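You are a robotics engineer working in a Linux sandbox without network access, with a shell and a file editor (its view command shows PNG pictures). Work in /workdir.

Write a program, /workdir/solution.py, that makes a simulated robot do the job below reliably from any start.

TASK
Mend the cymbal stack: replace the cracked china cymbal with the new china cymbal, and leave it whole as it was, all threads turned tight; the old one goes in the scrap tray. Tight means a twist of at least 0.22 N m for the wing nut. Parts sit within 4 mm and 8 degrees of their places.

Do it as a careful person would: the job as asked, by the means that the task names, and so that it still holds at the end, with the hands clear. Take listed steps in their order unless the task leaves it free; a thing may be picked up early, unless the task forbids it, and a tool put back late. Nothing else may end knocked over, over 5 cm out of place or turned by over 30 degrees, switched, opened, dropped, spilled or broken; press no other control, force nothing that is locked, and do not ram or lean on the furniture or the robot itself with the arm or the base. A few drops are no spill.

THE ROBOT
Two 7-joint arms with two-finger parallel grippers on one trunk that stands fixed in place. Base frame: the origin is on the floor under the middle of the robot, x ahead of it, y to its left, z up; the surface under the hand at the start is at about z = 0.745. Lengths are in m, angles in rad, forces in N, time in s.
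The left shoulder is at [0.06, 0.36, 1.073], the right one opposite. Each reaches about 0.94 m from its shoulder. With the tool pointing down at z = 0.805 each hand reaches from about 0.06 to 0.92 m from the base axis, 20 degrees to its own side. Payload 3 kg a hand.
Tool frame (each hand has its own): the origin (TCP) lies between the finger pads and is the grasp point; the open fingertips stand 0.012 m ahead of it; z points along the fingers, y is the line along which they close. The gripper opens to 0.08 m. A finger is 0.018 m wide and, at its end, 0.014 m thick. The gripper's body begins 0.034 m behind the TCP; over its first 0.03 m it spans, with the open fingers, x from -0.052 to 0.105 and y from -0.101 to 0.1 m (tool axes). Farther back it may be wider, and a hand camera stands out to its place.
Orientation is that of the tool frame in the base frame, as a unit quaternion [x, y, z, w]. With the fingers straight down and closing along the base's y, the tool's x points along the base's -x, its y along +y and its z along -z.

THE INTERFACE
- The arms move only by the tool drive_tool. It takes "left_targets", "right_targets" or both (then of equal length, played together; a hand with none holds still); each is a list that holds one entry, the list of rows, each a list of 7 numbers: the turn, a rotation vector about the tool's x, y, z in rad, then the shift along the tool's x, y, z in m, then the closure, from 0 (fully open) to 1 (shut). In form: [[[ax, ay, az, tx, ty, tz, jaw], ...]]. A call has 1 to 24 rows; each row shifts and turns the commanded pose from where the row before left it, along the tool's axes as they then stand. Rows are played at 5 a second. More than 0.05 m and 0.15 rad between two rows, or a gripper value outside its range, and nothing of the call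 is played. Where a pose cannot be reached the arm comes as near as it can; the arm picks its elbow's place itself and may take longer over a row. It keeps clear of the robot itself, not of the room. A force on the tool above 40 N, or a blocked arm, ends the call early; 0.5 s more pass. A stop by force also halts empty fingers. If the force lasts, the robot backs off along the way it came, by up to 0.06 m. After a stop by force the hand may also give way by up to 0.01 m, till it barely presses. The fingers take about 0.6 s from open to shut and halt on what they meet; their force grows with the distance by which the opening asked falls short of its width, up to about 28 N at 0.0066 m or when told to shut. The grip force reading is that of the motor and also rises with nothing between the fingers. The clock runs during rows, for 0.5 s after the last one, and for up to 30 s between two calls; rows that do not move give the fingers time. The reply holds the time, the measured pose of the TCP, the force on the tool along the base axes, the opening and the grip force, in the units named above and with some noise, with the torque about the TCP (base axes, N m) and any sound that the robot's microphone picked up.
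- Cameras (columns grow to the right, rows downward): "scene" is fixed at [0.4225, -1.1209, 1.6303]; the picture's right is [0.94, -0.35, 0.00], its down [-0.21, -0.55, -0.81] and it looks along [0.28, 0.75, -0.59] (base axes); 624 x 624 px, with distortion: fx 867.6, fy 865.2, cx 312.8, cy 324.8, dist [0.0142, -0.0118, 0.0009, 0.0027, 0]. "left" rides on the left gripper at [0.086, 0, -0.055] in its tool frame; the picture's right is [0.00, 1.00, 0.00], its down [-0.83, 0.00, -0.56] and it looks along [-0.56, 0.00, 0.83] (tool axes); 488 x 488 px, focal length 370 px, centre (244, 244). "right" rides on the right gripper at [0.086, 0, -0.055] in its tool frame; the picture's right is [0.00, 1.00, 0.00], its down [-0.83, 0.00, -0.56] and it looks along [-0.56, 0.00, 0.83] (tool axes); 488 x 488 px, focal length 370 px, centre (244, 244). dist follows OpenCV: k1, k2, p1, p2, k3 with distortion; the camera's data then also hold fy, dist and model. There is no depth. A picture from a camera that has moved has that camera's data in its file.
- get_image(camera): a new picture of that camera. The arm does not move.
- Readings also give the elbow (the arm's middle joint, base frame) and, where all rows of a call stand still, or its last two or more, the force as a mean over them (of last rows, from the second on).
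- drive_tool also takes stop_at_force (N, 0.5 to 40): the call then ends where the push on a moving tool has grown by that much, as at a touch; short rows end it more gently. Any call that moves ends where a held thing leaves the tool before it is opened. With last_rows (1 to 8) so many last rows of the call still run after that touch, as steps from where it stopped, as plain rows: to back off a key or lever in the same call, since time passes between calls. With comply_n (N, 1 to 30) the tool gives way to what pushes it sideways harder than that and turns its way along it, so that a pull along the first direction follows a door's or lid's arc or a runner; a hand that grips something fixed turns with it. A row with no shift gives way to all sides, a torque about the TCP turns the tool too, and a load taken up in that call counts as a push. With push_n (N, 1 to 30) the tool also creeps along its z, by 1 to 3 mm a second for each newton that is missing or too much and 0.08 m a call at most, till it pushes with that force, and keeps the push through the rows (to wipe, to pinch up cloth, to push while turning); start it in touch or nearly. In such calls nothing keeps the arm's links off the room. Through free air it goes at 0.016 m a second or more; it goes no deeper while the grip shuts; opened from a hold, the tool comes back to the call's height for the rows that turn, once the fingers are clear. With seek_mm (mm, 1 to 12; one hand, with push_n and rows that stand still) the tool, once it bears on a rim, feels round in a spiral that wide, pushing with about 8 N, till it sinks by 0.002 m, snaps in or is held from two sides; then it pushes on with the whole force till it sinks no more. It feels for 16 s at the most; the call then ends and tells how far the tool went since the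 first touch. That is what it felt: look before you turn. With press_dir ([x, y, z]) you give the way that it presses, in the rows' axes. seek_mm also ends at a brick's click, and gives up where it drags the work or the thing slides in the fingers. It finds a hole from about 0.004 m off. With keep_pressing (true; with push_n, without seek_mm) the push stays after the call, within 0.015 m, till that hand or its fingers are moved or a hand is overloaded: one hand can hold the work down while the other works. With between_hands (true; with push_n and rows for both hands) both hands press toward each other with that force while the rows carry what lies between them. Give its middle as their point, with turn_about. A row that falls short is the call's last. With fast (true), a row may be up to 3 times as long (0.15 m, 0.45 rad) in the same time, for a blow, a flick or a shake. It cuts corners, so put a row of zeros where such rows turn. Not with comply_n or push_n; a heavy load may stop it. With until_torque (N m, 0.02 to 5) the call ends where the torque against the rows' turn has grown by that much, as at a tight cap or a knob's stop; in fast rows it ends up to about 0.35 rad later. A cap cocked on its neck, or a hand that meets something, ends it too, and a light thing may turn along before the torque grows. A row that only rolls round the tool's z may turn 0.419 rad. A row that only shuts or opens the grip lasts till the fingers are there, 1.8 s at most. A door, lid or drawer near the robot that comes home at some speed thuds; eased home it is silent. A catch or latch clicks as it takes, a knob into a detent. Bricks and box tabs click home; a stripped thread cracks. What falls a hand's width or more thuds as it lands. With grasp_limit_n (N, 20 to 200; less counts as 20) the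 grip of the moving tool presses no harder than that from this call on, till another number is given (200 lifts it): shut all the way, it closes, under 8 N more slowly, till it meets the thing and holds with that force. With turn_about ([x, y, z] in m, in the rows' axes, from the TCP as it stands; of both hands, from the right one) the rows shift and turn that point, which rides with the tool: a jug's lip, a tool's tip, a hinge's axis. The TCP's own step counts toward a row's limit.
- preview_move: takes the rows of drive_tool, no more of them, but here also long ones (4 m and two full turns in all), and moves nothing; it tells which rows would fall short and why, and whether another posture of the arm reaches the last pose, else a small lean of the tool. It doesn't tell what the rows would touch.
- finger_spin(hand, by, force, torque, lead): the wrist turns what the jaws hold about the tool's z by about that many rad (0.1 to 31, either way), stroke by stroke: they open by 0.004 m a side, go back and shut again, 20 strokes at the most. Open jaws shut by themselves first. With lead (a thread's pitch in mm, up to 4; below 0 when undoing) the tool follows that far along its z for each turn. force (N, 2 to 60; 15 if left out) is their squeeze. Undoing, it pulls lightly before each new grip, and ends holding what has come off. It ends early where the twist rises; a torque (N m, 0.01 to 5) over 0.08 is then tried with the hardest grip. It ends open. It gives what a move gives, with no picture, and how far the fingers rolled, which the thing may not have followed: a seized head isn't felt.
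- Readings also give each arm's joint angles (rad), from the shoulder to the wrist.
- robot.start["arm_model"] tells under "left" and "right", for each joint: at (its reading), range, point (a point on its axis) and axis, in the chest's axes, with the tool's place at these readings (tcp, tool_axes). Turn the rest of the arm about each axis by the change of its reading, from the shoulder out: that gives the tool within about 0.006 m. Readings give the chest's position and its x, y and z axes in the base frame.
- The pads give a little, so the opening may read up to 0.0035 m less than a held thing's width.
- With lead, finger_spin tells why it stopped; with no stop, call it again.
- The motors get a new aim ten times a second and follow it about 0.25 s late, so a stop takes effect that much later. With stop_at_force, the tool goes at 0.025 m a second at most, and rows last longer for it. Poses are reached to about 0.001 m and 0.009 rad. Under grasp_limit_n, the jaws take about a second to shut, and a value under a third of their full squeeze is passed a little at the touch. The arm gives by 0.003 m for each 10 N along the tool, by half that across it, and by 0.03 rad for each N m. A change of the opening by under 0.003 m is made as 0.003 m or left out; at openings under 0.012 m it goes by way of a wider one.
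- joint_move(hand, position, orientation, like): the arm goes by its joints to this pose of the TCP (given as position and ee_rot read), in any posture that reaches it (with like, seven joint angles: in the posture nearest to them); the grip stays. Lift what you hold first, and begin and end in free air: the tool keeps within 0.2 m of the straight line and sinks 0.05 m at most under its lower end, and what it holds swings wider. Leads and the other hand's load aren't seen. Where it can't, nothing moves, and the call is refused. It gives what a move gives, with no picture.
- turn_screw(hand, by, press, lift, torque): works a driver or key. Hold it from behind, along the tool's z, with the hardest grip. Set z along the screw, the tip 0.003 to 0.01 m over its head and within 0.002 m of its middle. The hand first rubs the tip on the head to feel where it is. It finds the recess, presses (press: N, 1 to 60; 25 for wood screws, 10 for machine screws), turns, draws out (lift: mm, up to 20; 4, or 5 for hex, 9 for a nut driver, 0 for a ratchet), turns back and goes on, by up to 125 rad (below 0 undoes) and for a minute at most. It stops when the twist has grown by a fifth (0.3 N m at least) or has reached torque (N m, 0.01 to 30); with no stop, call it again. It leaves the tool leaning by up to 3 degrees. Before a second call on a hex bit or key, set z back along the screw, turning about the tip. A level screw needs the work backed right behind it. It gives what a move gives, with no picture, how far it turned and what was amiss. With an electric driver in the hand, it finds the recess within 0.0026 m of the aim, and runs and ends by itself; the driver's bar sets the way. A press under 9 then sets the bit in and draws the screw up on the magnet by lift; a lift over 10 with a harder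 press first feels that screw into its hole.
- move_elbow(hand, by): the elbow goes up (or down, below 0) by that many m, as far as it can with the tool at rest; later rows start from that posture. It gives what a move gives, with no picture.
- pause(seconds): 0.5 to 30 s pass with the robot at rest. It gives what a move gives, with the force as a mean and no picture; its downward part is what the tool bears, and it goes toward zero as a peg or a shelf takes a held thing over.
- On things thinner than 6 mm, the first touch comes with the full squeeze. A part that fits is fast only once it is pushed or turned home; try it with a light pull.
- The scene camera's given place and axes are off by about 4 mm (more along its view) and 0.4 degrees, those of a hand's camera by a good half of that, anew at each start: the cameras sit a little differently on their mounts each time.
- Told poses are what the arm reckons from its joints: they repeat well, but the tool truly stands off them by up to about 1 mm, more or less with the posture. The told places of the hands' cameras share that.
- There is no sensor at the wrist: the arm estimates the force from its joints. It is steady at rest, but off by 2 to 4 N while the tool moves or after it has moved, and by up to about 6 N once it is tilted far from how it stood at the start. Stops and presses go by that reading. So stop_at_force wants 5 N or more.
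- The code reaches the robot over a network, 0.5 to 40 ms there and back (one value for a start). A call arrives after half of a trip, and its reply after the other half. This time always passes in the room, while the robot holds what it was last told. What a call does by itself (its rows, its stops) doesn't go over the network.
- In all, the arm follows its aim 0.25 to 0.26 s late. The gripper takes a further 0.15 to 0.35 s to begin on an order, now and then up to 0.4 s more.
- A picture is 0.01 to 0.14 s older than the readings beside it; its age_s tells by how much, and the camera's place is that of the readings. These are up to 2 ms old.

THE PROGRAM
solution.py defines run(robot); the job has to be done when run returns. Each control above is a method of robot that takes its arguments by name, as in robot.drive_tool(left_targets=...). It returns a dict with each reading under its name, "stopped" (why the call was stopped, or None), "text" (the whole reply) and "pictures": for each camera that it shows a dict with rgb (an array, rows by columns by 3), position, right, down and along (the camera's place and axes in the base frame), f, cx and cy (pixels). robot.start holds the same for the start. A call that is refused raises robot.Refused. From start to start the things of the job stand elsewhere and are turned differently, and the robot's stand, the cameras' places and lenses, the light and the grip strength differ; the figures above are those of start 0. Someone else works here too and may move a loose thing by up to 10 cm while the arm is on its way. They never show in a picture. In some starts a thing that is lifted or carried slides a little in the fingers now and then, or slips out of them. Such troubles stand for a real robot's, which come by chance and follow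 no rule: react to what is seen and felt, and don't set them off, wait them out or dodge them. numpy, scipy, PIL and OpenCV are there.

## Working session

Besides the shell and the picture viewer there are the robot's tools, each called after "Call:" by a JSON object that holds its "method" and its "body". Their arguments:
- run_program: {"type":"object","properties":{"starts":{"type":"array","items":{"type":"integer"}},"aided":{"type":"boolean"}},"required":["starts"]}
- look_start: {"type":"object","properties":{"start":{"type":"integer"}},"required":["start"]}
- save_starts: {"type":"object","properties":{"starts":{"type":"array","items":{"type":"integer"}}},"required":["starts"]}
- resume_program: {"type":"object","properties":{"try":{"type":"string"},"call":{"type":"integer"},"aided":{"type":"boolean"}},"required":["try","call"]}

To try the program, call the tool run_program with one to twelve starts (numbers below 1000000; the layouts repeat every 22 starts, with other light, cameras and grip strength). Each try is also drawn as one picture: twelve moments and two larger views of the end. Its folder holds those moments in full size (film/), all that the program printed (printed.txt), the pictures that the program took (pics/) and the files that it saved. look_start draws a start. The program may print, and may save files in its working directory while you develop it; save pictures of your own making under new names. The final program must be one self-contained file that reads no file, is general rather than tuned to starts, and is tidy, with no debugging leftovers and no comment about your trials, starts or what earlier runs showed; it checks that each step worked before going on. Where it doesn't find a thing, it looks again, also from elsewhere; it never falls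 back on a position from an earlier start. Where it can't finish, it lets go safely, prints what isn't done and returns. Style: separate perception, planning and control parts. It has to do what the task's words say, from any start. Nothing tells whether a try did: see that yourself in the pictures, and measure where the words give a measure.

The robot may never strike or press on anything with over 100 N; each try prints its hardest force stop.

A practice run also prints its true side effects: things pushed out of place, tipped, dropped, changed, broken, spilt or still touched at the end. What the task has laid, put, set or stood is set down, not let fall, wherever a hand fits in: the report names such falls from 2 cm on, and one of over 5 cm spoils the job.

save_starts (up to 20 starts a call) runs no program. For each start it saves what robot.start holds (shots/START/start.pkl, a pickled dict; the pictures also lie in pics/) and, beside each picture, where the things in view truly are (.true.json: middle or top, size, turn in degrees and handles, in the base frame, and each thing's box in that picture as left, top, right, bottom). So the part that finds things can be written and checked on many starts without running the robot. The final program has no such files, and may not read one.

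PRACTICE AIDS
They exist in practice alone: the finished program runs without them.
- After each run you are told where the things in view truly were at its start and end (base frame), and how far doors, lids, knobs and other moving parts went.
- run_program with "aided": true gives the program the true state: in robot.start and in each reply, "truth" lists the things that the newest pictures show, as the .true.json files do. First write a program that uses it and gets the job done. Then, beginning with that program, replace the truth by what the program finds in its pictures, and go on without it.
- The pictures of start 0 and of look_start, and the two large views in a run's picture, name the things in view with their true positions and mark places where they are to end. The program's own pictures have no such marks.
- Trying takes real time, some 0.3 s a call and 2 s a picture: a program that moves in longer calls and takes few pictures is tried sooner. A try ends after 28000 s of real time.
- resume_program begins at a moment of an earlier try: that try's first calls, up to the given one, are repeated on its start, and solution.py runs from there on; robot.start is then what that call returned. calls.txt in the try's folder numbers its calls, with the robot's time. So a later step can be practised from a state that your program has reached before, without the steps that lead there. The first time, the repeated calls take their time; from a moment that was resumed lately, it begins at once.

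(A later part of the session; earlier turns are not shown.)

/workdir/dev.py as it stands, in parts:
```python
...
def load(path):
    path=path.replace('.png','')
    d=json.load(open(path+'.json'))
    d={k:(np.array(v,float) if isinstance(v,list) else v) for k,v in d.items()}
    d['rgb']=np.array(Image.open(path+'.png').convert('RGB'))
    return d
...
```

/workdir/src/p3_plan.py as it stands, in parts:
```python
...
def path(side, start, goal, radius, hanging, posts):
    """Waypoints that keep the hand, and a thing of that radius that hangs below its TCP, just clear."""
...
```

View /workdir/chk_143.png

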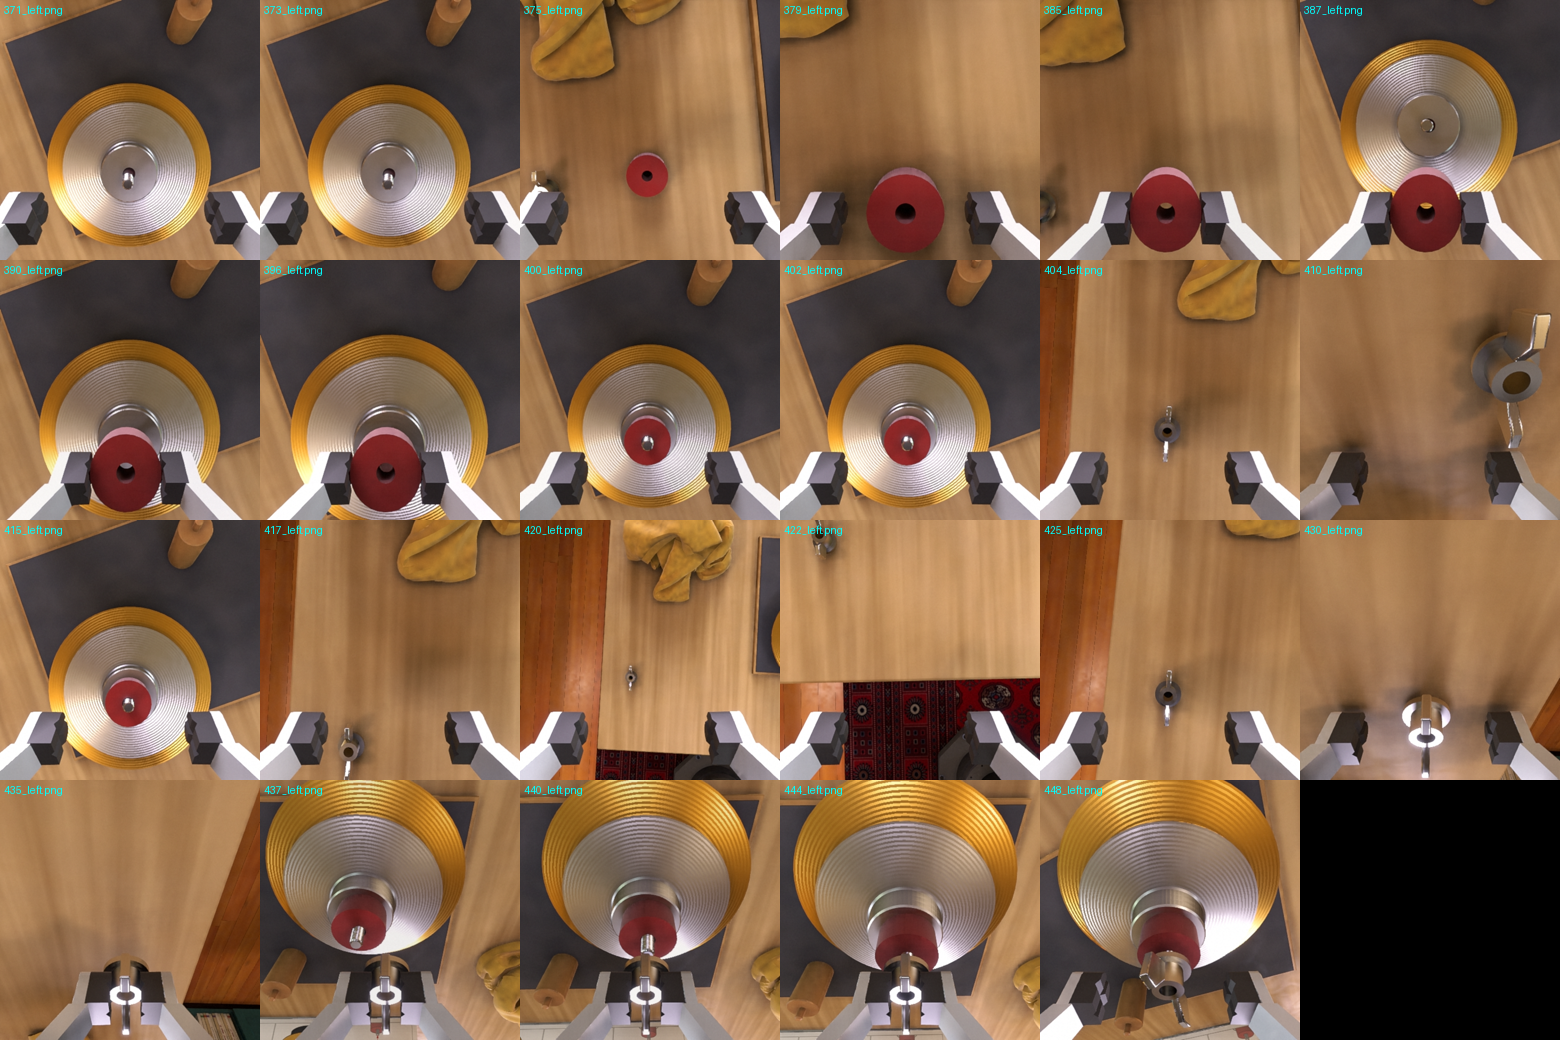

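```bash
cd /workdir; python3 - <<'E'
import glob,os
from PIL import Image,ImageDraw
fs=[f for f in sorted(glob.glob('runs/051_start139/pics/*.png')) if 300<=int(os.path.basename(f)[:3])<=450]
print(len(fs))
W=8;n=len(fs);H=(n+W-1)//W;S=220
im=Image.new('RGB',(W*S,H*S))
for i,f in enumerate(fs):
    t=Image.open(f).convert('RGB').resize((S,S)); ImageDraw.Draw(t).text((4,4),os.path.basename(f),fill='cyan'); im.paste(t,((i%W)*S,(i//W)*S))
im.save('chk_139.png')
# sequence of camera heights, to spot repeated pick-ups in any try
import json
for d in sorted(glob.glob('runs/051_start*')):
    fs=[f for f in sorted(glob.glob(d+'/pics/*.json')) if not f.endswith('true.json') and not os.path.basename(f).startswith('000')]
    s=''
    for f in fs:
        j=json.load(open(f)); z=j['position'][2]; c=os.path.basename(f).split('_')[1][0]
        ch='0123456789'[max(0,min(9,int((z-0.80)/0.035)))]
        s+= ch if c=='l' else 'abcdefghij'[int(ch)]
    print(d[-3:],s)
E
```

```text
40
132 9599jj633333333333334100545211535321635211635321jecddccjfdedcc642354455312554554135445531255455301443333333333333333333
133 9699jj633333333333334100645211635321635211635322jecddccjfdedcc54235446631255466413544663125546630144333333333333333333
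134 9699jj533333333333334100645211535321535211635322jecddccjfdedcb5423544663125546641354456312554663014433333333333333333333
135 9599jj533333333333334100545211635321535211635321jecddccjfdedcb5423544553125546541354455312554553014433333333333333333
136 9599jj533333333333334100645211535221535211535321jecddccjfdedcb64235445531255465413544553125546530144343433333333333333333
137 9599jj633333333333334100545211635321535211635321jecddccjfdedcb5423544663125546641354466312554663014433333333333333333
138 9699jj63333333333333334100545211635321635211635322jecddccjfdedcc64235446631255466413544663125546630144333333333333333333
139 9599jj633333333333334100645211535321635211535322jecddccjfdedcc6423544663125546541354466312554663014434343433333333333333333333
140 9599jj533333333333334100645211635221535211535321jecddccjfdedcb6423544663125546641354466312554563014433333333333333333
141 9599jj633333333333334100545211535321635211635321jebddccjfdedcb54235445531255465413544563125546530144333333333333333333
142 9599jj533333333333334100645211635321635211635322jecddccjfdedcc542354456312554564135446531255456301443333333333333333333
143 9699jj633333333333334100645211635321635211635321jebddccjfdedcc642354466312554654135445631255466306394301443333333333333333333
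```

View /workdir/chk_139.png

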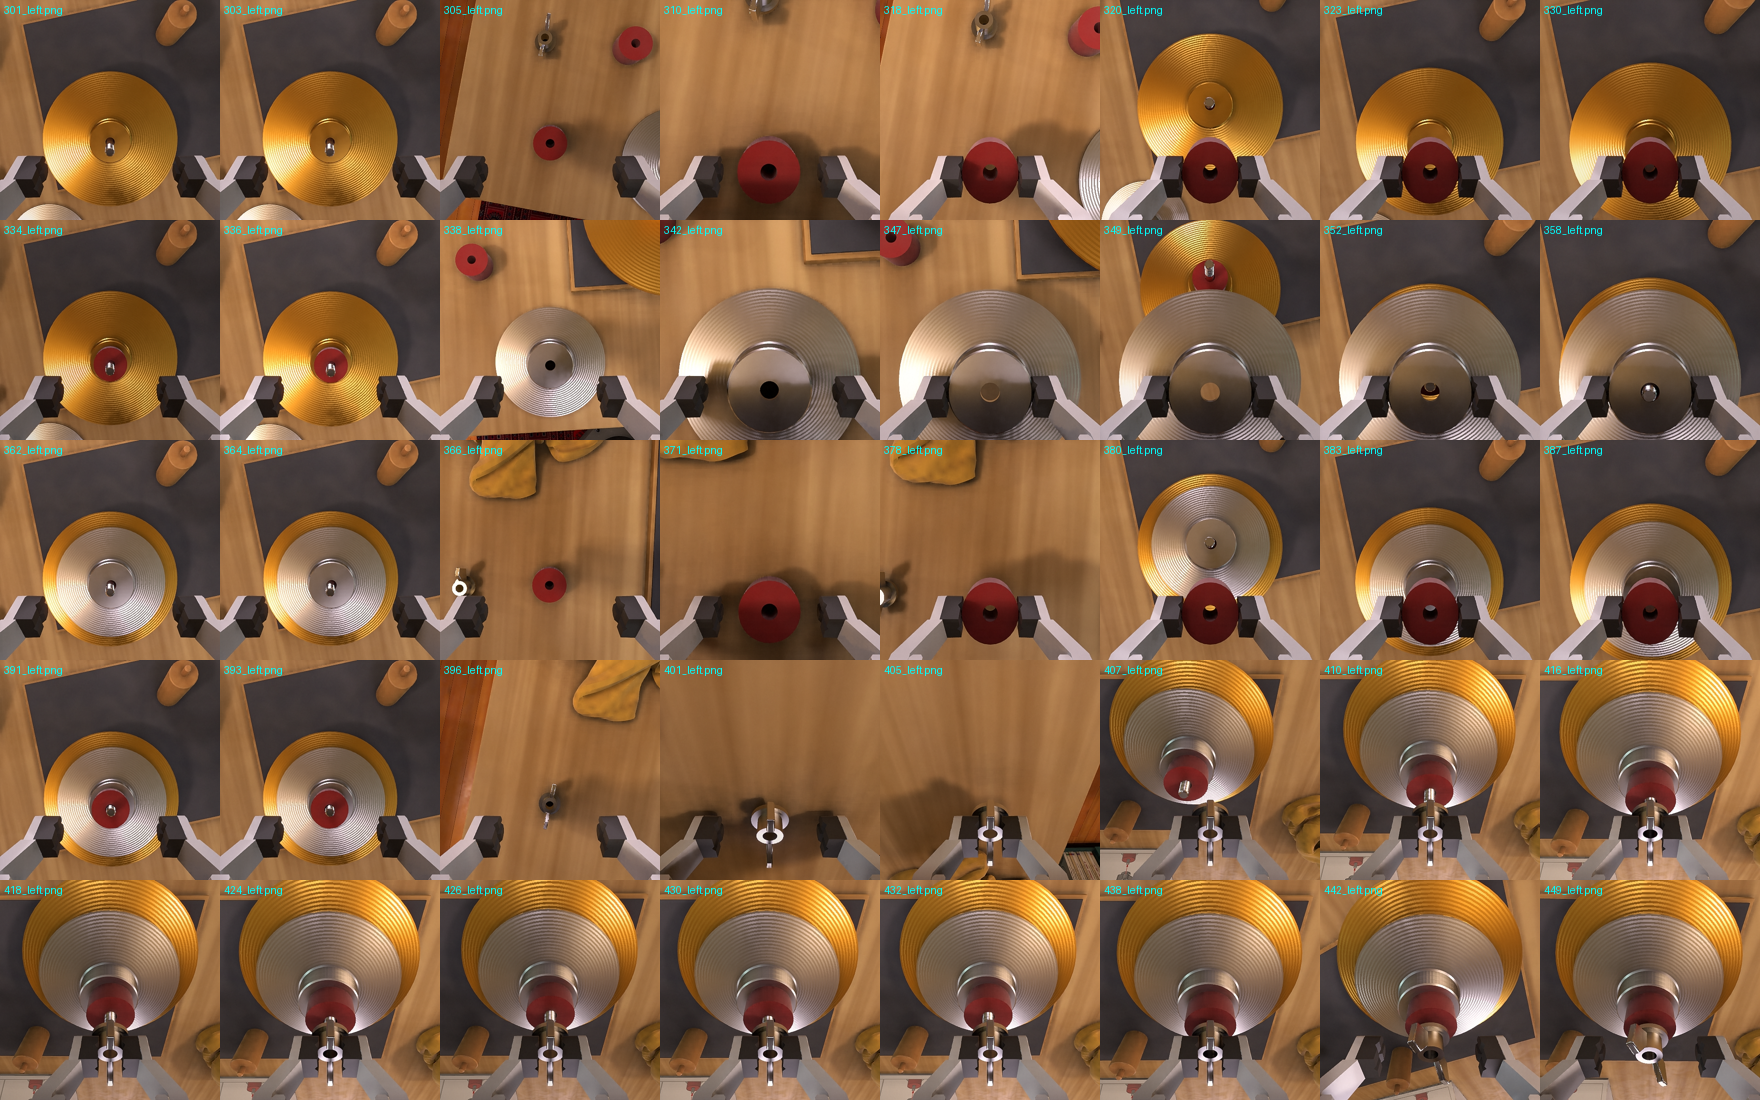

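```bash
cd /workdir; python3 -m py_compile solution.py && wc -l solution.py; grep -nE "open\(|pickle|imread|imwrite|truth|\.save\(|json|TODO|debug" solution.py | head; grep -nE "^(import|from) " solution.py; grep -n "print(" solution.py; md5sum solution.py
```

```text
1378 solution.py
2:from collections import namedtuple
3:from contextlib import suppress
4:from functools import cached_property, partial
5:from itertools import chain
7:import cv2
8:import numpy as np
9:from scipy.spatial.transform import Rotation
1372:            print(f'Gave up {name}: {setback}. Not done:', ', '.join(name for name, _ in steps[index:]))
1375:        print('The stack is mended, and the cracked china is in the tray.',
fcd68ce2f087c9b74e5daf25cc224656  solution.py
```

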